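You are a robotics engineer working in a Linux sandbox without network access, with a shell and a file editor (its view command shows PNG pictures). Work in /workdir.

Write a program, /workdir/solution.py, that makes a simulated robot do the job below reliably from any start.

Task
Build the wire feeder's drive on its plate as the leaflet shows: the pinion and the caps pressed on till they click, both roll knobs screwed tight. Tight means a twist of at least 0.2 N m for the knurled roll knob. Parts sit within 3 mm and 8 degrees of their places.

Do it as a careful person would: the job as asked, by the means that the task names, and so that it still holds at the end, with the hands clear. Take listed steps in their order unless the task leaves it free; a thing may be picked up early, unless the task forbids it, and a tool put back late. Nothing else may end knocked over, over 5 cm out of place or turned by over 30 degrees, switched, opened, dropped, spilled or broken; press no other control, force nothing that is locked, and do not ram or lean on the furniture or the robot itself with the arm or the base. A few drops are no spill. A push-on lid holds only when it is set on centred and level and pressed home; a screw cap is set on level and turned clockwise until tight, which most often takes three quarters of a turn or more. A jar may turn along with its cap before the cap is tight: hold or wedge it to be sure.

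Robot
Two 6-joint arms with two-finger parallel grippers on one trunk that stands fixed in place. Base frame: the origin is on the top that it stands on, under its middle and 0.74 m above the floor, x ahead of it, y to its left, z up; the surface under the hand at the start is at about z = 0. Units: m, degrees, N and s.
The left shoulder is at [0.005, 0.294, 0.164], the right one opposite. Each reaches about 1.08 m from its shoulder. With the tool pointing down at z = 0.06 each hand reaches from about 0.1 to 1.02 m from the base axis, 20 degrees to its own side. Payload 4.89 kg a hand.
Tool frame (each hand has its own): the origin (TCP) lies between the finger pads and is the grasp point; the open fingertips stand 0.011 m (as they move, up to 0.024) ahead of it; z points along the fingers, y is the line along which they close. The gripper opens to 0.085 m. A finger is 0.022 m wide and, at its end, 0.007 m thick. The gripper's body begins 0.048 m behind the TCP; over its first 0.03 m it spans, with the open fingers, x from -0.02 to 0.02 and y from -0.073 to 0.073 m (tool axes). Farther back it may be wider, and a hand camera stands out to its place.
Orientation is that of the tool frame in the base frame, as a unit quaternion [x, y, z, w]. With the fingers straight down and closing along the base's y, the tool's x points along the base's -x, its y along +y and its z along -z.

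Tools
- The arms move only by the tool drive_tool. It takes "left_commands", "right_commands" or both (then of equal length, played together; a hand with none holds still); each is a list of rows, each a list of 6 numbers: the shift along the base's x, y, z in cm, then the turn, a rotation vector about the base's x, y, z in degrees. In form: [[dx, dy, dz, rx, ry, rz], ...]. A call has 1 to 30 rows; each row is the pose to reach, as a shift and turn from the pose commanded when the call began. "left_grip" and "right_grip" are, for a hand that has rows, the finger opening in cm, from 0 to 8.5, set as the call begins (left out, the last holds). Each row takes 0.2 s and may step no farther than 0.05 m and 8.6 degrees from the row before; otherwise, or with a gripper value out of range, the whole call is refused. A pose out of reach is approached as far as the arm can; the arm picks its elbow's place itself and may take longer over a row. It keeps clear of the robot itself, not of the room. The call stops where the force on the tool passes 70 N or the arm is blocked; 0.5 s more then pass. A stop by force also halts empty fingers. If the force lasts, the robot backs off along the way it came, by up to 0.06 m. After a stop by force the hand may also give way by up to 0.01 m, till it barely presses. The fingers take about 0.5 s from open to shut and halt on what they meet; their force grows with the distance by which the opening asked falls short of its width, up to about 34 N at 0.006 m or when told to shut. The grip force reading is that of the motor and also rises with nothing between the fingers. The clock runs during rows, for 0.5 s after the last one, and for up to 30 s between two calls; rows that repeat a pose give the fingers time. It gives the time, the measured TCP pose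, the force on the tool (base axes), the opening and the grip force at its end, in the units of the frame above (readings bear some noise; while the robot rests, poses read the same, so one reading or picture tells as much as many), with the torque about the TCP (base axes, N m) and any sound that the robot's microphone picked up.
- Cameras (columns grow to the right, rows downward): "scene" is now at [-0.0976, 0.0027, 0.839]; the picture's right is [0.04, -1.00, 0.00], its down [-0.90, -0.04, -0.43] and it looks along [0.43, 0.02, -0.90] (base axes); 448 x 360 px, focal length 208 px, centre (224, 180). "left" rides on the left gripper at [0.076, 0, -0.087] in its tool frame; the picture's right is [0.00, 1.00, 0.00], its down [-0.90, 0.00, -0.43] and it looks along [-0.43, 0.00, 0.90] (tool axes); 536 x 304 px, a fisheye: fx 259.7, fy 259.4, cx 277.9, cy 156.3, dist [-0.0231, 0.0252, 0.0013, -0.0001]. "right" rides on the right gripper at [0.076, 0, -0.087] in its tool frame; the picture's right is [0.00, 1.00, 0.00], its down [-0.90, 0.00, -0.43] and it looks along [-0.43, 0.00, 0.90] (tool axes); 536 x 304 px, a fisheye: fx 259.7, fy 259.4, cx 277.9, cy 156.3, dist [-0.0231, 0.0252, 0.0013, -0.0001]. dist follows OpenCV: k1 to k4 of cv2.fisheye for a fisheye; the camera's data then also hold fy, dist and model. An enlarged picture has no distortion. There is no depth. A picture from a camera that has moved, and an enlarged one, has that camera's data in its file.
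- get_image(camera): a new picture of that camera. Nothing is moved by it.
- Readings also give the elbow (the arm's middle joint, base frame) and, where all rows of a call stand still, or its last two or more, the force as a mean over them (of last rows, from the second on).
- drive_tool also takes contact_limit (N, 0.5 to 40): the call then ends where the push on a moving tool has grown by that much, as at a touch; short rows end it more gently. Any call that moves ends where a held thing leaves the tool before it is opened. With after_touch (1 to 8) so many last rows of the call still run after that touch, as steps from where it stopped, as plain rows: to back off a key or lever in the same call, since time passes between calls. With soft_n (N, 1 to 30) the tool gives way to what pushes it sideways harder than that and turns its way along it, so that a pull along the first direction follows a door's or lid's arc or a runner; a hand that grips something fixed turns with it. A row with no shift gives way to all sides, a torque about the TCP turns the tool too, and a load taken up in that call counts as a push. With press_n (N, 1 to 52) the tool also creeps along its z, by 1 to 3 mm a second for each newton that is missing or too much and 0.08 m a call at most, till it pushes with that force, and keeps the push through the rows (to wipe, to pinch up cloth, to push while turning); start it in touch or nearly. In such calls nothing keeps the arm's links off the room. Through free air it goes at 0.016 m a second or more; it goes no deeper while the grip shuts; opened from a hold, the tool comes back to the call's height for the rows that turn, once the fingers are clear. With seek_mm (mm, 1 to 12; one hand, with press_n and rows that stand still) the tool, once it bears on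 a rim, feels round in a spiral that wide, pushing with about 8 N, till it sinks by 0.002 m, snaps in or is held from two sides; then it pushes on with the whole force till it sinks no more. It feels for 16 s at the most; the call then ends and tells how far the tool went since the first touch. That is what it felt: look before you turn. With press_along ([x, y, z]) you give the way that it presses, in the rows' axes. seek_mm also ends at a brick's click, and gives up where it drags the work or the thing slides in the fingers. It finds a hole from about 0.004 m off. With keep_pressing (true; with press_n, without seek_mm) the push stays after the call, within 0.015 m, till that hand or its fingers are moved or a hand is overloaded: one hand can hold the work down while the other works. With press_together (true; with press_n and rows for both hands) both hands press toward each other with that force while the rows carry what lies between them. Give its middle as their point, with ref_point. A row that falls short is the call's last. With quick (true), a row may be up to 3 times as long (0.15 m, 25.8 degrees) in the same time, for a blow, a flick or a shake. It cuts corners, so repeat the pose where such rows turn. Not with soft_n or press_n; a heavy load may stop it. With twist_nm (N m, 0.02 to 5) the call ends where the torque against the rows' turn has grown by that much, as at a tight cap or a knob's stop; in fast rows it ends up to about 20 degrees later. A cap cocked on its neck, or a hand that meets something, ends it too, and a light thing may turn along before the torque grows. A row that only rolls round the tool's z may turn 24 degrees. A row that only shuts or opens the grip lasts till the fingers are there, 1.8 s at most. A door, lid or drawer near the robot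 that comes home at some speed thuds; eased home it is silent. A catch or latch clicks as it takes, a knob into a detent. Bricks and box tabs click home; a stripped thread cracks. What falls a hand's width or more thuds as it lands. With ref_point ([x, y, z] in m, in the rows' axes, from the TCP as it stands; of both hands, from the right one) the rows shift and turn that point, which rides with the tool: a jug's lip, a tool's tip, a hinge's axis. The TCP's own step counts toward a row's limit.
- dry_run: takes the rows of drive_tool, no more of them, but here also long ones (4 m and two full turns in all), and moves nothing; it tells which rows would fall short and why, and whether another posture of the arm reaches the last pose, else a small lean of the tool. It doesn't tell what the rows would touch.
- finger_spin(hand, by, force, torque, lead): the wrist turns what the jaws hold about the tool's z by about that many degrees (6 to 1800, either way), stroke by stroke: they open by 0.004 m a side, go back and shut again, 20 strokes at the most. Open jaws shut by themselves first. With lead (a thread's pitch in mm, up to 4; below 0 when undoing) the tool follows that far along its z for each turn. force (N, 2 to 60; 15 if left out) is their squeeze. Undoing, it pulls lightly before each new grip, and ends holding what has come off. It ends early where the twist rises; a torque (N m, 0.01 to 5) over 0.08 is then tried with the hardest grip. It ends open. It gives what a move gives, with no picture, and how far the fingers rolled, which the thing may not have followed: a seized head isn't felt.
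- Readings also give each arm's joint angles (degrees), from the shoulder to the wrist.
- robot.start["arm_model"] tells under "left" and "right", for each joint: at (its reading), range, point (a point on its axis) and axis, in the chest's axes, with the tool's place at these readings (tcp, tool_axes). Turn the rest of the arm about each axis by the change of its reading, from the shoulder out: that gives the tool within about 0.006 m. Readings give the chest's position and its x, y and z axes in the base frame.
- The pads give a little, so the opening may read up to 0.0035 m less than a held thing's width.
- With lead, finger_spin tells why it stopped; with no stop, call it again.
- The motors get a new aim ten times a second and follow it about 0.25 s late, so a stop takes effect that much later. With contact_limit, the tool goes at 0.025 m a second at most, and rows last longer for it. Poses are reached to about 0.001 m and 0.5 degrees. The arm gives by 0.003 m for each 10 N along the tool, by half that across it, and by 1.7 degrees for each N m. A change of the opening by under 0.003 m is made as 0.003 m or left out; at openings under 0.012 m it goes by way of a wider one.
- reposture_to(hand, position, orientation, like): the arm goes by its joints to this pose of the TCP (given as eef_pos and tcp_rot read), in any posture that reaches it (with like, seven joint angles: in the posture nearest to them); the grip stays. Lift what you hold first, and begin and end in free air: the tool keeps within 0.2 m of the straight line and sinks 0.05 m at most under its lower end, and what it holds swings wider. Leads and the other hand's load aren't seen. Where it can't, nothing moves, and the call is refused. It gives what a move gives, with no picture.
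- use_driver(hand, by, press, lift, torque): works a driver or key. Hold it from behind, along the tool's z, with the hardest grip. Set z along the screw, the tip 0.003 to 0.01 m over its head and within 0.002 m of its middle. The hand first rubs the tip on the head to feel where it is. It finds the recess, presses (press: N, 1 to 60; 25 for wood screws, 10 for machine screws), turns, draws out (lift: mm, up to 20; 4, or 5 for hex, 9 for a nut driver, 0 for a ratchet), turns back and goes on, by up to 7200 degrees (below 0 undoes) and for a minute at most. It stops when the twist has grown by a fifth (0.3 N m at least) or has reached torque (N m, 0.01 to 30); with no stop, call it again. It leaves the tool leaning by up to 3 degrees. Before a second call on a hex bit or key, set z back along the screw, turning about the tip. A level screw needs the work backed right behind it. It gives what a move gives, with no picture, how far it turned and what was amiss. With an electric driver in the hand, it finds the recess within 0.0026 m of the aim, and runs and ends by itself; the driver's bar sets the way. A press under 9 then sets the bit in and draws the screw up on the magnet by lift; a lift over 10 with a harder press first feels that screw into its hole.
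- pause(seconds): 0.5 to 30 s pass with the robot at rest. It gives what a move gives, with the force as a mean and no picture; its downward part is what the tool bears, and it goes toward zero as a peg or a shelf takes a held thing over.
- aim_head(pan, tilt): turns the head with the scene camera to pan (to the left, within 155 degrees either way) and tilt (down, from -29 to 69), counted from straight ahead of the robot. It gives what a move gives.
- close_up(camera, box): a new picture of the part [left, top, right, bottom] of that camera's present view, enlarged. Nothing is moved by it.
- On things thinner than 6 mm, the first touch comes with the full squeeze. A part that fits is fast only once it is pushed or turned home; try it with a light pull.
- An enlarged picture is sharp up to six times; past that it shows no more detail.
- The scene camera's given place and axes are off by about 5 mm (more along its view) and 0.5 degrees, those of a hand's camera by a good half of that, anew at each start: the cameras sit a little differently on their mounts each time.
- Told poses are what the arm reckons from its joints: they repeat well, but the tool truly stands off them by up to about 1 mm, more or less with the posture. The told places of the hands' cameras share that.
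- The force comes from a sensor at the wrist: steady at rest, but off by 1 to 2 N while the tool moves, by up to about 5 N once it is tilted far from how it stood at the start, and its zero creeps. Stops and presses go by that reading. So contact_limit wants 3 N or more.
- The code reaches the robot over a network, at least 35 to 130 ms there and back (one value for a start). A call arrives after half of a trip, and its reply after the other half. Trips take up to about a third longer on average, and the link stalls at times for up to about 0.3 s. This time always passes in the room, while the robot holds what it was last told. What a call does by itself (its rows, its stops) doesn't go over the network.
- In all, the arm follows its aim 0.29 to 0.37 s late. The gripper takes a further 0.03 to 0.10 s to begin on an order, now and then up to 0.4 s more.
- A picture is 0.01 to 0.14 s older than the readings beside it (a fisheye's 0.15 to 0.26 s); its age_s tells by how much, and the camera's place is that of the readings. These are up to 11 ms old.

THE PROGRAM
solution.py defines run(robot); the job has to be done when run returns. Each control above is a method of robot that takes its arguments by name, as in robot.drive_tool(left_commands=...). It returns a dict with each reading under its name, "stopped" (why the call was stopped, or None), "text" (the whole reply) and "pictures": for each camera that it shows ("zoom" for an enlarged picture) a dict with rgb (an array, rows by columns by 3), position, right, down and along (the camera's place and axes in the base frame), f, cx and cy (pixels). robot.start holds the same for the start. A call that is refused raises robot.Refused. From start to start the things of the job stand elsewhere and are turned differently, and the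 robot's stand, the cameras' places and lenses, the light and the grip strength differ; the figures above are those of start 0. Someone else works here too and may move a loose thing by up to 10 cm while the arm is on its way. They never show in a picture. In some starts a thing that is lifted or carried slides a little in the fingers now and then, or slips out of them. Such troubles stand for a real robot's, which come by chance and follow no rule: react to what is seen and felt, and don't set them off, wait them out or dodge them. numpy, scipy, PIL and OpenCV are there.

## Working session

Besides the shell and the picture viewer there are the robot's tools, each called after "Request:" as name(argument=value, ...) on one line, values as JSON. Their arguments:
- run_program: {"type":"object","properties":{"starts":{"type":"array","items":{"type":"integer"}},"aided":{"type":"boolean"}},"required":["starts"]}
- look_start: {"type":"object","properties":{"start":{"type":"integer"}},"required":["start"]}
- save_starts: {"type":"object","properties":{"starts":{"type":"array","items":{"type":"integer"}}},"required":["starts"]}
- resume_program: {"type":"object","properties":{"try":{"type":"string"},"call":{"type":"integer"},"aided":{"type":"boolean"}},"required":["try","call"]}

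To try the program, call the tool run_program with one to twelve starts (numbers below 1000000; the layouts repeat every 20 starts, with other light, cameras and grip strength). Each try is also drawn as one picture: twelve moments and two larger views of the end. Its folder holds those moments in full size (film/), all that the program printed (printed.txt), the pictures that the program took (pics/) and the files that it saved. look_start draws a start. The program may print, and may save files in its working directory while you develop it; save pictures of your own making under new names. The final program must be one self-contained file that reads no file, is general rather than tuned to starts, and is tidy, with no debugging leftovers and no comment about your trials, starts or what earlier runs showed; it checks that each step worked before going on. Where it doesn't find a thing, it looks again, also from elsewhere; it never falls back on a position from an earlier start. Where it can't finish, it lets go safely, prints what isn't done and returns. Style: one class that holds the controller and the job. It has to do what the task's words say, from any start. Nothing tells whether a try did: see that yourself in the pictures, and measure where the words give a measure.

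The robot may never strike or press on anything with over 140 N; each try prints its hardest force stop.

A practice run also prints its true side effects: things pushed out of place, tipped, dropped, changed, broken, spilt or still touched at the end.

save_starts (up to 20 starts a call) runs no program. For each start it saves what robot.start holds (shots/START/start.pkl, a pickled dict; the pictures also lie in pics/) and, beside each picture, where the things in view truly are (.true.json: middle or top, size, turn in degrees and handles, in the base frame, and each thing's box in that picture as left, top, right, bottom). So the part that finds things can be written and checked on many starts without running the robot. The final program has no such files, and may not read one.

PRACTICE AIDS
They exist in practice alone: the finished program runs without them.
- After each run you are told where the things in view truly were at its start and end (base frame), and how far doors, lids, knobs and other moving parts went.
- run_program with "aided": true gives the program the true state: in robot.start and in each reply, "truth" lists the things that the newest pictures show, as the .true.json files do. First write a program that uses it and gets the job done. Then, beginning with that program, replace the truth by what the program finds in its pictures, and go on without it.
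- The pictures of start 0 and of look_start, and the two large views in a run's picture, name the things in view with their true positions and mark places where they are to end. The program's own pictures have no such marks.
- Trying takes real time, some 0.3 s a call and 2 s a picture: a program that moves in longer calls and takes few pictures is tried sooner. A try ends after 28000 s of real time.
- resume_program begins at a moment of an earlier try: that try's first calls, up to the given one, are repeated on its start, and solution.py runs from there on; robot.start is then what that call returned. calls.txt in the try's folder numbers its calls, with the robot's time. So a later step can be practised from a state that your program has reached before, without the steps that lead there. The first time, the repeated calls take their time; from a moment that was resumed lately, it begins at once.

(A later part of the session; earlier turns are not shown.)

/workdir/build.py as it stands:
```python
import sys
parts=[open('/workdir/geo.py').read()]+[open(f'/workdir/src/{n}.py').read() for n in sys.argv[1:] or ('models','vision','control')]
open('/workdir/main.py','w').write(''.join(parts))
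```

Request:
run_program(starts=[410,411,412,413,414,415,416,417,418,419,402,409], aided=true)

```text
start 410: the program ran to its end; ended at 1657 s after 721 calls; force stops 0; side effects: none; picture: runs/039_start410/film.png
truly, at the start (base frame, m): centre wire guide middle [0.157, -0.061, 0.014], turned -103.0 degrees; inlet wire guide middle [0.174, 0.183, 0.013], turned -96.0 degrees; outlet wire guide middle [0.221, -0.288, 0.013], turned -97.0 degrees; roll gear middle [0.443, 0.104, 0.005], turned -99.0 degrees; grooved feed roll middle [0.335, 0.234, 0.007], turned -90.0 degrees; plain pressure roll middle [0.348, 0.32, 0.007], turned -94.0 degrees; left pressure arm middle [0.442, 0.222, 0.017], turned -62.0 degrees; spring tensioner middle [0.248, 0.438, 0.012], turned -102.0 degrees; roll gear middle [0.43, -0.064, 0.005], turned -97.0 degrees; grooved feed roll middle [0.312, -0.244, 0.007], turned -80.0 degrees; plain pressure roll middle [0.35, -0.312, 0.007], turned -119.0 degrees; right pressure arm middle [0.399, -0.161, 0.017], turned -127.0 degrees; spring tensioner middle [0.486, -0.403, 0.012], turned -115.0 degrees; motor pinion middle [0.293, 0.147, 0.011], turned -116.0 degrees; knurled roll knob middle [0.182, 0.267, 0.009], turned -69.0 degrees; axle cap middle [0.436, 0.365, 0.007], turned -56.0 degrees
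truly, at the end (base frame, m): centre wire guide middle [0.31, 0.0, 0.08], turned -90.0 degrees; inlet wire guide middle [0.31, 0.072, 0.079], turned -90.0 degrees; outlet wire guide middle [0.31, -0.072, 0.079], turned 90.0 degrees; roll gear middle [0.29, -0.038, 0.071], turned -156.0 degrees; grooved feed roll middle [0.29, -0.038, 0.083], turned -168.0 degrees; plain pressure roll middle [0.331, -0.038, 0.083], turned -101.0 degrees; left pressure arm middle [0.346, 0.05, 0.083], turned -90.0 degrees; spring tensioner middle [0.383, -0.082, 0.078], turned -90.0 degrees; roll gear middle [0.29, 0.038, 0.071], turned -176.0 degrees; grooved feed roll middle [0.29, 0.038, 0.083], turned -88.0 degrees; plain pressure roll middle [0.33, 0.038, 0.083], turned -111.0 degrees; right pressure arm middle [0.346, -0.05, 0.083], turned -90.0 degrees; spring tensioner middle [0.383, 0.082, 0.078], turned -90.0 degrees; motor pinion middle [0.268, 0.0, 0.077], turned -104.0 degrees; knurled roll knob middle [0.29, -0.038, 0.099], turned -99.0 degrees; axle cap middle [0.331, -0.038, 0.098], turned -120.0 degrees
left pressure arm: it slipped out of the fingers
The wire drive is built.

start 411: the program ran to its end; ended at 2059 s after 900 calls; force stops 0; side effects: none; picture: runs/039_start411/film.png
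truly, at the start (base frame, m): centre wire guide middle [0.211, -0.195, 0.014], turned -126.0 degrees; inlet wire guide middle [0.248, 0.219, 0.013], turned -107.0 degrees; outlet wire guide middle [0.17, -0.254, 0.013], turned -115.0 degrees; roll gear middle [0.422, 0.085, 0.005], turned -103.0 degrees; grooved feed roll middle [0.318, 0.254, 0.007], turned -101.0 degrees; plain pressure roll middle [0.349, 0.329, 0.007], turned -114.0 degrees; left pressure arm middle [0.432, 0.187, 0.017], turned -79.0 degrees; spring tensioner middle [0.367, 0.411, 0.012], turned -58.0 degrees; roll gear middle [0.327, -0.185, 0.005], turned -61.0 degrees; grooved feed roll middle [0.349, -0.272, 0.007], turned -81.0 degrees; plain pressure roll middle [0.347, -0.333, 0.007], turned -101.0 degrees; right pressure arm middle [0.467, -0.183, 0.017], turned -106.0 degrees; spring tensioner middle [0.471, -0.321, 0.012], turned -91.0 degrees; motor pinion middle [0.193, 0.096, 0.011], turned -107.0 degrees; knurled roll knob middle [0.19, 0.265, 0.009], turned -113.0 degrees; axle cap middle [0.423, 0.329, 0.007], turned -79.0 degrees
truly, at the end (base frame, m): centre wire guide middle [0.31, 0.0, 0.08], turned -90.0 degrees; inlet wire guide middle [0.31, 0.072, 0.079], turned -90.0 degrees; outlet wire guide middle [0.31, -0.072, 0.079], turned 90.0 degrees; roll gear middle [0.29, 0.038, 0.071], turned 166.0 degrees; grooved feed roll middle [0.29, -0.038, 0.083], turned 149.0 degrees; plain pressure roll middle [0.33, -0.039, 0.083], turned -122.0 degrees; left pressure arm middle [0.346, 0.05, 0.083], turned -90.0 degrees; spring tensioner middle [0.383, -0.082, 0.078], turned -90.0 degrees; roll gear middle [0.29, -0.038, 0.071], turned 10.0 degrees; grooved feed roll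 middle [0.29, 0.038, 0.083], turned -79.0 degrees; plain pressure roll middle [0.33, 0.039, 0.083], turned -92.0 degrees; right pressure arm middle [0.345, -0.05, 0.083], turned -90.0 degrees; spring tensioner middle [0.383, 0.082, 0.078], turned -90.0 degrees; motor pinion middle [0.268, 0.0, 0.077], turned -136.0 degrees; knurled roll knob middle [0.29, -0.038, 0.099], turned -145.0 degrees; axle cap middle [0.33, -0.039, 0.098], turned -133.0 degrees
motor pinion: it slipped out of the fingers
right feed roll: it slipped out of the fingers
right pivot cap: it slipped out of the fingers
right pivot cap: it does not go on to its place
The wire drive is built.

start 412: the program ran to its end; ended at 1873 s after 769 calls; force stops 0; side effects: none; picture: runs/039_start412/film.png
truly, at the start (base frame, m): centre wire guide middle [0.235, -0.15, 0.014], turned -68.0 degrees; inlet wire guide middle [0.218, 0.225, 0.013], turned -104.0 degrees; outlet wire guide middle [0.169, -0.137, 0.013], turned -116.0 degrees; roll gear middle [0.421, 0.068, 0.005], turned -55.0 degrees; grooved feed roll middle [0.322, 0.265, 0.007], turned -105.0 degrees; plain pressure roll middle [0.362, 0.338, 0.007], turned -79.0 degrees; left pressure arm middle [0.49, 0.211, 0.017], turned -101.0 degrees; spring tensioner middle [0.478, 0.332, 0.012], turned -115.0 degrees; roll gear middle [0.346, -0.158, 0.005], turned -114.0 degrees; grooved feed roll middle [0.314, -0.227, 0.007], turned -88.0 degrees; plain pressure roll middle [0.361, -0.304, 0.007], turned -108.0 degrees; right pressure arm middle [0.427, -0.153, 0.017], turned -92.0 degrees; spring tensioner middle [0.443, -0.381, 0.012], turned -125.0 degrees; motor pinion middle [0.183, 0.102, 0.011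], turned -61.0 degrees; knurled roll knob middle [0.131, 0.182, 0.009], turned -76.0 degrees; axle cap middle [0.383, 0.251, 0.007], turned -102.0 degrees
truly, at the end (base frame, m): centre wire guide middle [0.31, 0.0, 0.08], turned -90.0 degrees; inlet wire guide middle [0.31, 0.072, 0.079], turned -90.0 degrees; outlet wire guide middle [0.31, -0.072, 0.079], turned 90.0 degrees; roll gear middle [0.29, 0.038, 0.071], turned -146.0 degrees; grooved feed roll middle [0.29, -0.038, 0.083], turned -14.0 degrees; plain pressure roll middle [0.33, -0.039, 0.083], turned -87.0 degrees; left pressure arm middle [0.345, 0.05, 0.083], turned -89.0 degrees; spring tensioner middle [0.383, -0.082, 0.078], turned -90.0 degrees; roll gear middle [0.29, -0.038, 0.071], turned -73.0 degrees; grooved feed roll middle [0.29, 0.038, 0.083], turned -11.0 degrees; plain pressure roll middle [0.329, 0.037, 0.083], turned -105.0 degrees; right pressure arm middle [0.346, -0.05, 0.083], turned -90.0 degrees; spring tensioner middle [0.383, 0.082, 0.078], turned -90.0 degrees; motor pinion middle [0.268, 0.0, 0.077], turned -61.0 degrees; knurled roll knob middle [0.29, 0.038, 0.099], turned -97.0 degrees; axle cap middle [0.33, -0.039, 0.098], turned -138.0 degrees
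outlet guide: it is not in the fingers
inlet guide: it slipped out of the fingers
The wire drive is built.

start 413: the program ran to its end; ended at 1656 s after 719 calls; force stops 0; side effects: none; picture: runs/039_start413/film.png
truly, at the start (base frame, m): centre wire guide middle [0.294, -0.177, 0.014], turned -55.0 degrees; inlet wire guide middle [0.171, 0.211, 0.013], turned -73.0 degrees; outlet wire guide middle [0.271, -0.236, 0.013], turned -97.0 degrees; roll gear middle [0.346, 0.178, 0.005], turned -98.0 degrees; grooved feed roll middle [0.349, 0.236, 0.007], turned -92.0 degrees; plain pressure roll middle [0.318, 0.315, 0.007], turned -101.0 degrees; left pressure arm middle [0.477, 0.19, 0.017], turned -99.0 degrees; spring tensioner middle [0.448, 0.388, 0.012], turned -84.0 degrees; roll gear middle [0.208, -0.049, 0.005], turned -83.0 degrees; grooved feed roll middle [0.32, -0.273, 0.007], turned -94.0 degrees; plain pressure roll middle [0.337, -0.336, 0.007], turned -112.0 degrees; right pressure arm middle [0.46, -0.24, 0.017], turned -72.0 degrees; spring tensioner middle [0.486, -0.332, 0.012], turned -109.0 degrees; motor pinion middle [0.13, 0.088, 0.011], turned -99.0 degrees; knurled roll knob middle [0.254, 0.32, 0.009], turned -95.0 degrees; axle cap middle [0.49, 0.296, 0.007], turned -97.0 degrees
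truly, at the end (base frame, m): centre wire guide middle [0.31, 0.0, 0.08], turned 90.0 degrees; inlet wire guide middle [0.31, 0.072, 0.079], turned -90.0 degrees; outlet wire guide middle [0.31, -0.072, 0.079], turned 90.0 degrees; roll gear middle [0.29, -0.038, 0.071], turned -131.0 degrees; grooved feed roll middle [0.29, -0.038, 0.083], turned -83.0 degrees; plain pressure roll middle [0.33, -0.038, 0.083], turned -110.0 degrees; left pressure arm middle [0.345, 0.05, 0.083], turned -90.0 degrees; spring tensioner middle [0.383, -0.082, 0.078], turned -90.0 degrees; roll gear middle [0.29, 0.038, 0.071], turned -174.0 degrees; grooved feed roll middle [0.29, 0.038, 0.083], turned 175.0 degrees; plain pressure roll middle [0.33, 0.038, 0.083], turned -101.0 degrees; right pressure arm middle [0.345, -0.05, 0.083], turned -90.0 degrees; spring tensioner middle [0.383, 0.082, 0.078], turned -90.0 degrees; motor pinion middle [0.268, 0.0, 0.077], turned -95.0 degrees; knurled roll knob middle [0.29, -0.038, 0.099], turned 176.0 degrees; axle cap middle [0.33, -0.038, 0.098], turned -143.0 degrees
The wire drive is built.

start 414: the program ran to its end; ended at 1627 s after 693 calls; force stops 0; side effects: none; picture: runs/039_start414/film.png
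truly, at the start (base frame, m): centre wire guide middle [0.337, -0.151, 0.014], turned -69.0 degrees; inlet wire guide middle [0.153, 0.166, 0.013], turned -115.0 degrees; outlet wire guide middle [0.173, -0.169, 0.013], turned -63.0 degrees; roll gear middle [0.348, 0.134, 0.005], turned -92.0 degrees; grooved feed roll middle [0.356, 0.251, 0.007], turned -79.0 degrees; plain pressure roll middle [0.339, 0.315, 0.007], turned -83.0 degrees; left pressure arm middle [0.446, 0.208, 0.017], turned -109.0 degrees; spring tensioner middle [0.483, 0.392, 0.012], turned -98.0 degrees; roll gear middle [0.217, -0.052, 0.005], turned -106.0 degrees; grooved feed roll middle [0.322, -0.27, 0.007], turned -85.0 degrees; plain pressure roll middle [0.32, -0.34, 0.007], turned -87.0 degrees; right pressure arm middle [0.414, -0.232, 0.017], turned -85.0 degrees; spring tensioner middle [0.392, -0.384, 0.012], turned -109.0 degrees; motor pinion middle [0.181, 0.093, 0.011], turned -87.0 degrees; knurled roll knob middle [0.257, 0.313, 0.009], turned -77.0 degrees; axle cap middle [0.423, 0.314, 0.007], turned -110.0 degrees
truly, at the end (base frame, m): centre wire guide middle [0.31, 0.0, 0.08], turned -90.0 degrees; inlet wire guide middle [0.31, 0.073, 0.079], turned -90.0 degrees; outlet wire guide middle [0.31, -0.072, 0.079], turned 90.0 degrees; roll gear middle [0.29, -0.038, 0.071], turned -88.0 degrees; grooved feed roll middle [0.29, -0.038, 0.083], turned -157.0 degrees; plain pressure roll middle [0.331, -0.038, 0.083], turned -90.0 degrees; left pressure arm middle [0.346, 0.05, 0.083], turned -90.0 degrees; spring tensioner middle [0.383, -0.082, 0.078], turned -90.0 degrees; roll gear middle [0.29, 0.038, 0.071], turned 167.0 degrees; grooved feed roll middle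 [0.29, 0.038, 0.083], turned -82.0 degrees; plain pressure roll middle [0.331, 0.038, 0.083], turned -79.0 degrees; right pressure arm middle [0.346, -0.05, 0.083], turned -90.0 degrees; spring tensioner middle [0.383, 0.082, 0.078], turned -90.0 degrees; motor pinion middle [0.268, 0.0, 0.077], turned -85.0 degrees; knurled roll knob middle [0.29, -0.038, 0.099], turned -156.0 degrees; axle cap middle [0.33, -0.038, 0.098], turned -151.0 degrees
The wire drive is built.

start 415: the program ran to its end; ended at 1524 s after 675 calls; force stops 0; side effects: none; picture: runs/039_start415/film.png
truly, at the start (base frame, m): centre wire guide middle [0.294, -0.184, 0.014], turned -98.0 degrees; inlet wire guide middle [0.153, 0.168, 0.013], turned -58.0 degrees; outlet wire guide middle [0.361, -0.149, 0.013], turned -61.0 degrees; roll gear middle [0.431, 0.088, 0.005], turned -85.0 degrees; grooved feed roll middle [0.314, 0.241, 0.007], turned -105.0 degrees; plain pressure roll middle [0.34, 0.339, 0.007], turned -116.0 degrees; left pressure arm middle [0.418, 0.221, 0.017], turned -109.0 degrees; spring tensioner middle [0.405, 0.408, 0.012], turned -86.0 degrees; roll gear middle [0.21, -0.059, 0.005], turned -69.0 degrees; grooved feed roll middle [0.328, -0.239, 0.007], turned -105.0 degrees; plain pressure roll middle [0.323, -0.307, 0.007], turned -112.0 degrees; right pressure arm middle [0.445, -0.192, 0.017], turned -69.0 degrees; spring tensioner middle [0.43, -0.285, 0.012], turned -94.0 degrees; motor pinion middle [0.176, 0.045, 0.011], turned -108.0 degrees; knurled roll knob middle [0.155, 0.327, 0.009], turned -77.0 degrees; axle cap middle [0.492, 0.283, 0.007], turned -106.0 degrees
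truly, at the end (base frame, m): centre wire guide middle [0.31, 0.0, 0.08], turned -90.0 degrees; inlet wire guide middle [0.31, 0.072, 0.079], turned -90.0 degrees; outlet wire guide middle [0.31, -0.072, 0.079], turned 90.0 degrees; roll gear middle [0.29, -0.038, 0.071], turned -162.0 degrees; grooved feed roll middle [0.29, -0.038, 0.083], turned -97.0 degrees; plain pressure roll middle [0.33, -0.038, 0.083], turned -123.0 degrees; left pressure arm middle [0.345, 0.05, 0.083], turned -90.0 degrees; spring tensioner middle [0.383, -0.082, 0.078], turned -90.0 degrees; roll gear middle [0.29, 0.038, 0.071], turned 7.0 degrees; grooved feed roll middle [0.29, 0.038, 0.083], turned -23.0 degrees; plain pressure roll middle [0.33, 0.037, 0.083], turned -114.0 degrees; right pressure arm middle [0.345, -0.05, 0.083], turned -91.0 degrees; spring tensioner middle [0.383, 0.082, 0.078], turned -90.0 degrees; motor pinion middle [0.268, 0.0, 0.077], turned -119.0 degrees; knurled roll knob middle [0.29, -0.038, 0.099], turned 100.0 degrees; axle cap middle [0.33, -0.038, 0.098], turned -149.0 degrees
The wire drive is built.

start 416: the program ran to its end; ended at 1735 s after 729 calls; force stops 0; side effects: none; picture: runs/039_start416/film.png
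truly, at the start (base frame, m): centre wire guide middle [0.136, -0.119, 0.014], turned -126.0 degrees; inlet wire guide middle [0.169, 0.168, 0.013], turned -51.0 degrees; outlet wire guide middle [0.256, -0.269, 0.013], turned -69.0 degrees; roll gear middle [0.416, 0.099, 0.005], turned -104.0 degrees; grooved feed roll middle [0.36, 0.23, 0.007], turned -91.0 degrees; plain pressure roll middle [0.342, 0.307, 0.007], turned -91.0 degrees; left pressure arm middle [0.434, 0.239, 0.017], turned -96.0 degrees; spring tensioner middle [0.435, 0.393, 0.012], turned -74.0 degrees; roll gear middle [0.218, -0.192, 0.005], turned -112.0 degrees; grooved feed roll middle [0.344, -0.224, 0.007], turned -90.0 degrees; plain pressure roll middle [0.33, -0.338, 0.007], turned -76.0 degrees; right pressure arm middle [0.431, -0.227, 0.017], turned -98.0 degrees; spring tensioner middle [0.319, -0.423, 0.012], turned -80.0 degrees; motor pinion middle [0.176, 0.054, 0.011], turned -60.0 degrees; knurled roll knob middle [0.19, 0.251, 0.009], turned -52.0 degrees; axle cap middle [0.497, 0.338, 0.007], turned -105.0 degrees
truly, at the end (base frame, m): centre wire guide middle [0.31, 0.0, 0.08], turned -90.0 degrees; inlet wire guide middle [0.31, 0.072, 0.079], turned -90.0 degrees; outlet wire guide middle [0.31, -0.072, 0.079], turned 90.0 degrees; roll gear middle [0.29, 0.038, 0.071], turned -34.0 degrees; grooved feed roll middle [0.29, -0.038, 0.083], turned 8.0 degrees; plain pressure roll middle [0.331, -0.038, 0.083], turned -90.0 degrees; left pressure arm middle [0.346, 0.05, 0.083], turned -90.0 degrees; spring tensioner middle [0.383, -0.082, 0.078], turned -90.0 degrees; roll gear middle [0.29, -0.038, 0.071], turned -52.0 degrees; grooved feed roll middle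 [0.29, 0.038, 0.083], turned 172.0 degrees; plain pressure roll middle [0.33, 0.039, 0.083], turned -68.0 degrees; right pressure arm middle [0.346, -0.05, 0.083], turned -90.0 degrees; spring tensioner middle [0.383, 0.082, 0.078], turned -90.0 degrees; motor pinion middle [0.268, 0.0, 0.077], turned -60.0 degrees; knurled roll knob middle [0.29, -0.038, 0.099], turned -102.0 degrees; axle cap middle [0.331, -0.038, 0.098], turned -160.0 degrees
left roll gear: it is no longer where it was seen
The wire drive is built.

start 417: the program ran to its end; ended at 1715 s after 744 calls; force stops 0; side effects: none; picture: runs/039_start417/film.png
truly, at the start (base frame, m): centre wire guide middle [0.238, -0.202, 0.014], turned -88.0 degrees; inlet wire guide middle [0.261, 0.177, 0.013], turned -63.0 degrees; outlet wire guide middle [0.139, -0.13, 0.013], turned -109.0 degrees; roll gear middle [0.205, 0.112, 0.005], turned -82.0 degrees; grooved feed roll middle [0.325, 0.276, 0.007], turned -53.0 degrees; plain pressure roll middle [0.214, 0.242, 0.007], turned -98.0 degrees; left pressure arm middle [0.409, 0.2, 0.017], turned -64.0 degrees; spring tensioner middle [0.35, 0.353, 0.012], turned -105.0 degrees; roll gear middle [0.32, -0.125, 0.005], turned -57.0 degrees; grooved feed roll middle [0.336, -0.235, 0.007], turned -105.0 degrees; plain pressure roll middle [0.214, -0.259, 0.007], turned -115.0 degrees; right pressure arm middle [0.414, -0.211, 0.017], turned -106.0 degrees; spring tensioner middle [0.492, -0.388, 0.012], turned -75.0 degrees; motor pinion middle [0.323, 0.16, 0.011], turned -79.0 degrees; knurled roll knob middle [0.157, 0.257, 0.009], turned -115.0 degrees; axle cap middle [0.439, 0.351, 0.007], turned -102.0 degrees
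truly, at the end (base frame, m): centre wire guide middle [0.31, 0.0, 0.08], turned -90.0 degrees; inlet wire guide middle [0.31, 0.072, 0.079], turned -90.0 degrees; outlet wire guide middle [0.31, -0.073, 0.079], turned 90.0 degrees; roll gear middle [0.29, 0.038, 0.071], turned -132.0 degrees; grooved feed roll middle [0.29, -0.038, 0.083], turned -141.0 degrees; plain pressure roll middle [0.331, -0.038, 0.083], turned -85.0 degrees; left pressure arm middle [0.345, 0.05, 0.083], turned -90.0 degrees; spring tensioner middle [0.383, -0.082, 0.078], turned -90.0 degrees; roll gear middle [0.29, -0.038, 0.071], turned -58.0 degrees; grooved feed roll middle [0.29, 0.038, 0.083], turned -113.0 degrees; plain pressure roll middle [0.33, 0.038, 0.083], turned -126.0 degrees; right pressure arm middle [0.346, -0.05, 0.083], turned -90.0 degrees; spring tensioner middle [0.383, 0.082, 0.078], turned -90.0 degrees; motor pinion middle [0.268, 0.0, 0.077], turned -106.0 degrees; knurled roll knob middle [0.29, -0.038, 0.099], turned -114.0 degrees; axle cap middle [0.33, -0.038, 0.098], turned -153.0 degrees
left roll knob: it is no longer where it was seen
The wire drive is built.

start 418: the program ran to its end; ended at 2167 s after 951 calls; force stops 0; side effects: none; picture: runs/039_start418/film.png
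truly, at the start (base frame, m): centre wire guide middle [0.181, -0.031, 0.014], turned -83.0 degrees; inlet wire guide middle [0.146, 0.233, 0.013], turned -51.0 degrees; outlet wire guide middle [0.165, -0.188, 0.013], turned -67.0 degrees; roll gear middle [0.473, 0.102, 0.005], turned -116.0 degrees; grooved feed roll middle [0.315, 0.238, 0.007], turned -78.0 degrees; plain pressure roll middle [0.321, 0.316, 0.007], turned -83.0 degrees; left pressure arm middle [0.419, 0.246, 0.017], turned -60.0 degrees; spring tensioner middle [0.361, 0.406, 0.012], turned -86.0 degrees; roll gear middle [0.311, -0.172, 0.005], turned -104.0 degrees; grooved feed roll middle [0.347, -0.25, 0.007], turned -89.0 degrees; plain pressure roll middle [0.345, -0.319, 0.007], turned -78.0 degrees; right pressure arm middle [0.421, -0.129, 0.017], turned -86.0 degrees; spring tensioner middle [0.413, -0.412, 0.012], turned -63.0 degrees; motor pinion middle [0.145, 0.06, 0.011], turned -109.0 degrees; knurled roll knob middle [0.215, 0.272, 0.009], turned -94.0 degrees; axle cap middle [0.379, 0.353, 0.007], turned -109.0 degrees
truly, at the end (base frame, m): centre wire guide middle [0.31, 0.0, 0.08], turned -90.0 degrees; inlet wire guide middle [0.31, 0.072, 0.079], turned -90.0 degrees; outlet wire guide middle [0.31, -0.072, 0.079], turned 90.0 degrees; roll gear middle [0.29, -0.038, 0.071], turned -173.0 degrees; grooved feed roll middle [0.29, -0.038, 0.083], turned -158.0 degrees; plain pressure roll middle [0.331, -0.038, 0.083], turned -61.0 degrees; left pressure arm middle [0.346, 0.05, 0.083], turned -90.0 degrees; spring tensioner middle [0.383, -0.082, 0.078], turned -90.0 degrees; roll gear middle [0.29, 0.038, 0.071], turned -50.0 degrees; grooved feed roll middle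 [0.29, 0.038, 0.083], turned -97.0 degrees; plain pressure roll middle [0.33, 0.038, 0.083], turned 101.0 degrees; right pressure arm middle [0.346, -0.05, 0.083], turned -90.0 degrees; spring tensioner middle [0.383, 0.082, 0.078], turned -90.0 degrees; motor pinion middle [0.268, 0.0, 0.077], turned -94.0 degrees; knurled roll knob middle [0.29, -0.038, 0.099], turned -154.0 degrees; axle cap middle [0.331, -0.038, 0.098], turned -168.0 degrees
inlet guide: it does not go on to its place
left pressure roll: it slipped out of the fingers
right pressure roll: it slipped out of the fingers
left pivot cap: it slipped out of the fingers
The wire drive is built.

start 419: the program ran to its end; ended at 1654 s after 681 calls; force stops 0; side effects: none; picture: runs/039_start419/film.png
truly, at the start (base frame, m): centre wire guide middle [0.156, -0.118, 0.014], turned -60.0 degrees; inlet wire guide middle [0.233, 0.204, 0.013], turned -72.0 degrees; outlet wire guide middle [0.207, -0.187, 0.013], turned -55.0 degrees; roll gear middle [0.354, 0.16, 0.005], turned -99.0 degrees; grooved feed roll middle [0.356, 0.243, 0.007], turned -105.0 degrees; plain pressure roll middle [0.317, 0.309, 0.007], turned -83.0 degrees; left pressure arm middle [0.435, 0.159, 0.017], turned -96.0 degrees; spring tensioner middle [0.441, 0.394, 0.012], turned -59.0 degrees; roll gear middle [0.32, -0.16, 0.005], turned -121.0 degrees; grooved feed roll middle [0.329, -0.257, 0.007], turned -108.0 degrees; plain pressure roll middle [0.368, -0.318, 0.007], turned -90.0 degrees; right pressure arm middle [0.43, -0.211, 0.017], turned -111.0 degrees; spring tensioner middle [0.404, -0.39, 0.012], turned -127.0 degrees; motor pinion middle [0.212, 0.128, 0.011], turned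 -120.0 degrees; knurled roll knob middle [0.203, 0.281, 0.009], turned -111.0 degrees; axle cap middle [0.434, 0.276, 0.007], turned -67.0 degrees
truly, at the end (base frame, m): centre wire guide middle [0.31, 0.0, 0.08], turned -90.0 degrees; inlet wire guide middle [0.31, 0.072, 0.079], turned -90.0 degrees; outlet wire guide middle [0.31, -0.072, 0.079], turned 90.0 degrees; roll gear middle [0.29, -0.038, 0.071], turned -127.0 degrees; grooved feed roll middle [0.29, -0.038, 0.083], turned 177.0 degrees; plain pressure roll middle [0.33, -0.039, 0.083], turned -80.0 degrees; left pressure arm middle [0.345, 0.05, 0.083], turned -91.0 degrees; spring tensioner middle [0.383, 0.082, 0.078], turned -90.0 degrees; roll gear middle [0.29, 0.038, 0.071], turned -69.0 degrees; grooved feed roll middle [0.29, 0.038, 0.083], turned 154.0 degrees; plain pressure roll middle [0.33, 0.038, 0.083], turned -81.0 degrees; right pressure arm middle [0.346, -0.05, 0.083], turned -89.0 degrees; spring tensioner middle [0.383, -0.082, 0.078], turned -90.0 degrees; motor pinion middle [0.268, 0.0, 0.077], turned -127.0 degrees; knurled roll knob middle [0.29, -0.038, 0.099], turned -136.0 degrees; axle cap middle [0.33, -0.038, 0.098], turned -117.0 degrees
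left roll gear: it is not in the fingers
The wire drive is built.

start 402: the program ran to its end; ended at 1974 s after 855 calls; force stops 0; side effects: none; picture: runs/039_start402/film.png
truly, at the start (base frame, m): centre wire guide middle [0.243, -0.256, 0.014], turned -71.0 degrees; inlet wire guide middle [0.342, 0.037, 0.013], turned -101.0 degrees; outlet wire guide middle [0.214, -0.39, 0.013], turned -80.0 degrees; roll gear middle [0.427, 0.021, 0.005], turned -106.0 degrees; grooved feed roll middle [0.353, 0.144, 0.007], turned -119.0 degrees; plain pressure roll middle [0.346, 0.216, 0.007], turned -104.0 degrees; left pressure arm middle [0.447, 0.128, 0.017], turned -102.0 degrees; spring tensioner middle [0.484, 0.268, 0.012], turned -59.0 degrees; roll gear middle [0.337, -0.263, 0.005], turned -99.0 degrees; grooved feed roll middle [0.349, -0.327, 0.007], turned -96.0 degrees; plain pressure roll middle [0.331, -0.407, 0.007], turned -56.0 degrees; right pressure arm middle [0.427, -0.315, 0.017], turned -112.0 degrees; spring tensioner middle [0.357, -0.507, 0.012], turned -124.0 degrees; motor pinion middle [0.186, 0.018, 0.011], turned -77.0 degrees; knurled roll knob middle [0.171, 0.117, 0.009], turned -53.0 degrees; axle cap middle [0.452, 0.215, 0.007], turned -106.0 degrees
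truly, at the end (base frame, m): centre wire guide middle [0.31, -0.1, 0.08], turned -90.0 degrees; inlet wire guide middle [0.31, -0.027, 0.079], turned -90.0 degrees; outlet wire guide middle [0.31, -0.172, 0.079], turned 90.0 degrees; roll gear middle [0.29, -0.138, 0.071], turned -56.0 degrees; grooved feed roll middle [0.29, -0.138, 0.083], turned 158.0 degrees; plain pressure roll middle [0.331, -0.138, 0.083], turned -92.0 degrees; left pressure arm middle [0.345, -0.05, 0.083], turned -90.0 degrees; spring tensioner middle [0.383, -0.182, 0.078], turned -90.0 degrees; roll gear middle [0.29, -0.062, 0.071], turned -70.0 degrees; grooved feed roll middle [0.29, -0.062, 0.083], turned -83.0 degrees; plain pressure roll middle [0.33, -0.062, 0.083], turned -32.0 degrees; right pressure arm middle [0.346, -0.15, 0.083], turned -90.0 degrees; spring tensioner middle [0.383, -0.018, 0.078], turned -90.0 degrees; motor pinion middle [0.268, -0.1, 0.077], turned -99.0 degrees; knurled roll knob middle [0.29, -0.138, 0.099], turned -75.0 degrees; axle cap middle [0.33, -0.138, 0.098], turned -145.0 degrees
outlet guide: it slipped out of the fingers
outlet guide: it does not go on to its place
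right feed roll: it does not go on to its place
The wire drive is built.

start 409: the program ran to its end; ended at 1760 s after 767 calls; force stops 0; side effects: none; picture: runs/039_start409/film.png
truly, at the start (base frame, m): centre wire guide middle [0.218, -0.203, 0.014], turned -54.0 degrees; inlet wire guide middle [0.307, 0.232, 0.013], turned -60.0 degrees; outlet wire guide middle [0.336, -0.179, 0.013], turned -102.0 degrees; roll gear middle [0.452, 0.07, 0.005], turned -109.0 degrees; grooved feed roll middle [0.359, 0.241, 0.007], turned -94.0 degrees; plain pressure roll middle [0.353, 0.312, 0.007], turned -99.0 degrees; left pressure arm middle [0.45, 0.23, 0.017], turned -113.0 degrees; spring tensioner middle [0.499, 0.316, 0.012], turned -113.0 degrees; roll gear middle [0.474, -0.076, 0.005], turned -111.0 degrees; grooved feed roll middle [0.33, -0.253, 0.007], turned -125.0 degrees; plain pressure roll middle [0.332, -0.324, 0.007], turned -99.0 degrees; right pressure arm middle [0.444, -0.159, 0.017], turned -88.0 degrees; spring tensioner middle [0.474, -0.299, 0.012], turned -76.0 degrees; motor pinion middle [0.171, 0.155, 0.011], turned -99.0 degrees; knurled roll knob middle [0.244, 0.337, 0.009], turned -127.0 degrees; axle cap middle [0.299, 0.332, 0.007], turned -81.0 degrees
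truly, at the end (base frame, m): centre wire guide middle [0.31, 0.0, 0.08], turned 90.0 degrees; inlet wire guide middle [0.31, 0.072, 0.079], turned -90.0 degrees; outlet wire guide middle [0.31, -0.072, 0.079], turned 90.0 degrees; roll gear middle [0.29, 0.038, 0.071], turned -170.0 degrees; grooved feed roll middle [0.29, -0.038, 0.083], turned 2.0 degrees; plain pressure roll middle [0.33, -0.039, 0.083], turned -97.0 degrees; left pressure arm middle [0.346, 0.05, 0.083], turned -90.0 degrees; spring tensioner middle [0.383, -0.082, 0.078], turned -90.0 degrees; roll gear middle [0.29, -0.038, 0.071], turned -50.0 degrees; grooved feed roll middle [0.29, 0.038, 0.083], turned -47.0 degrees; plain pressure roll middle [0.331, 0.038, 0.083], turned -90.0 degrees; right pressure arm middle [0.346, -0.05, 0.083], turned -89.0 degrees; spring tensioner middle [0.383, 0.082, 0.078], turned -90.0 degrees; motor pinion middle [0.268, 0.0, 0.077], turned -94.0 degrees; knurled roll knob middle [0.29, -0.038, 0.099], turned 173.0 degrees; axle cap middle [0.33, -0.038, 0.098], turned -134.0 degrees
motor pinion: it is not in the fingers
right feed roll: it slipped out of the fingers
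The wire drive is built.
```

```bash
cd /workdir && python build.py && cp main.py solution.py && wc -l solution.py && grep -n -i -E "trace|truth|open\(|imwrite|pickle|debug|TODO" solution.py | head -20; grep -c "^class " solution.py; python -m pyflakes solution.py 2>/dev/null | head; mkdir -p old/v9 && cp -r src geo.py main.py old/v9/
```

```text
1661 solution.py
1
```

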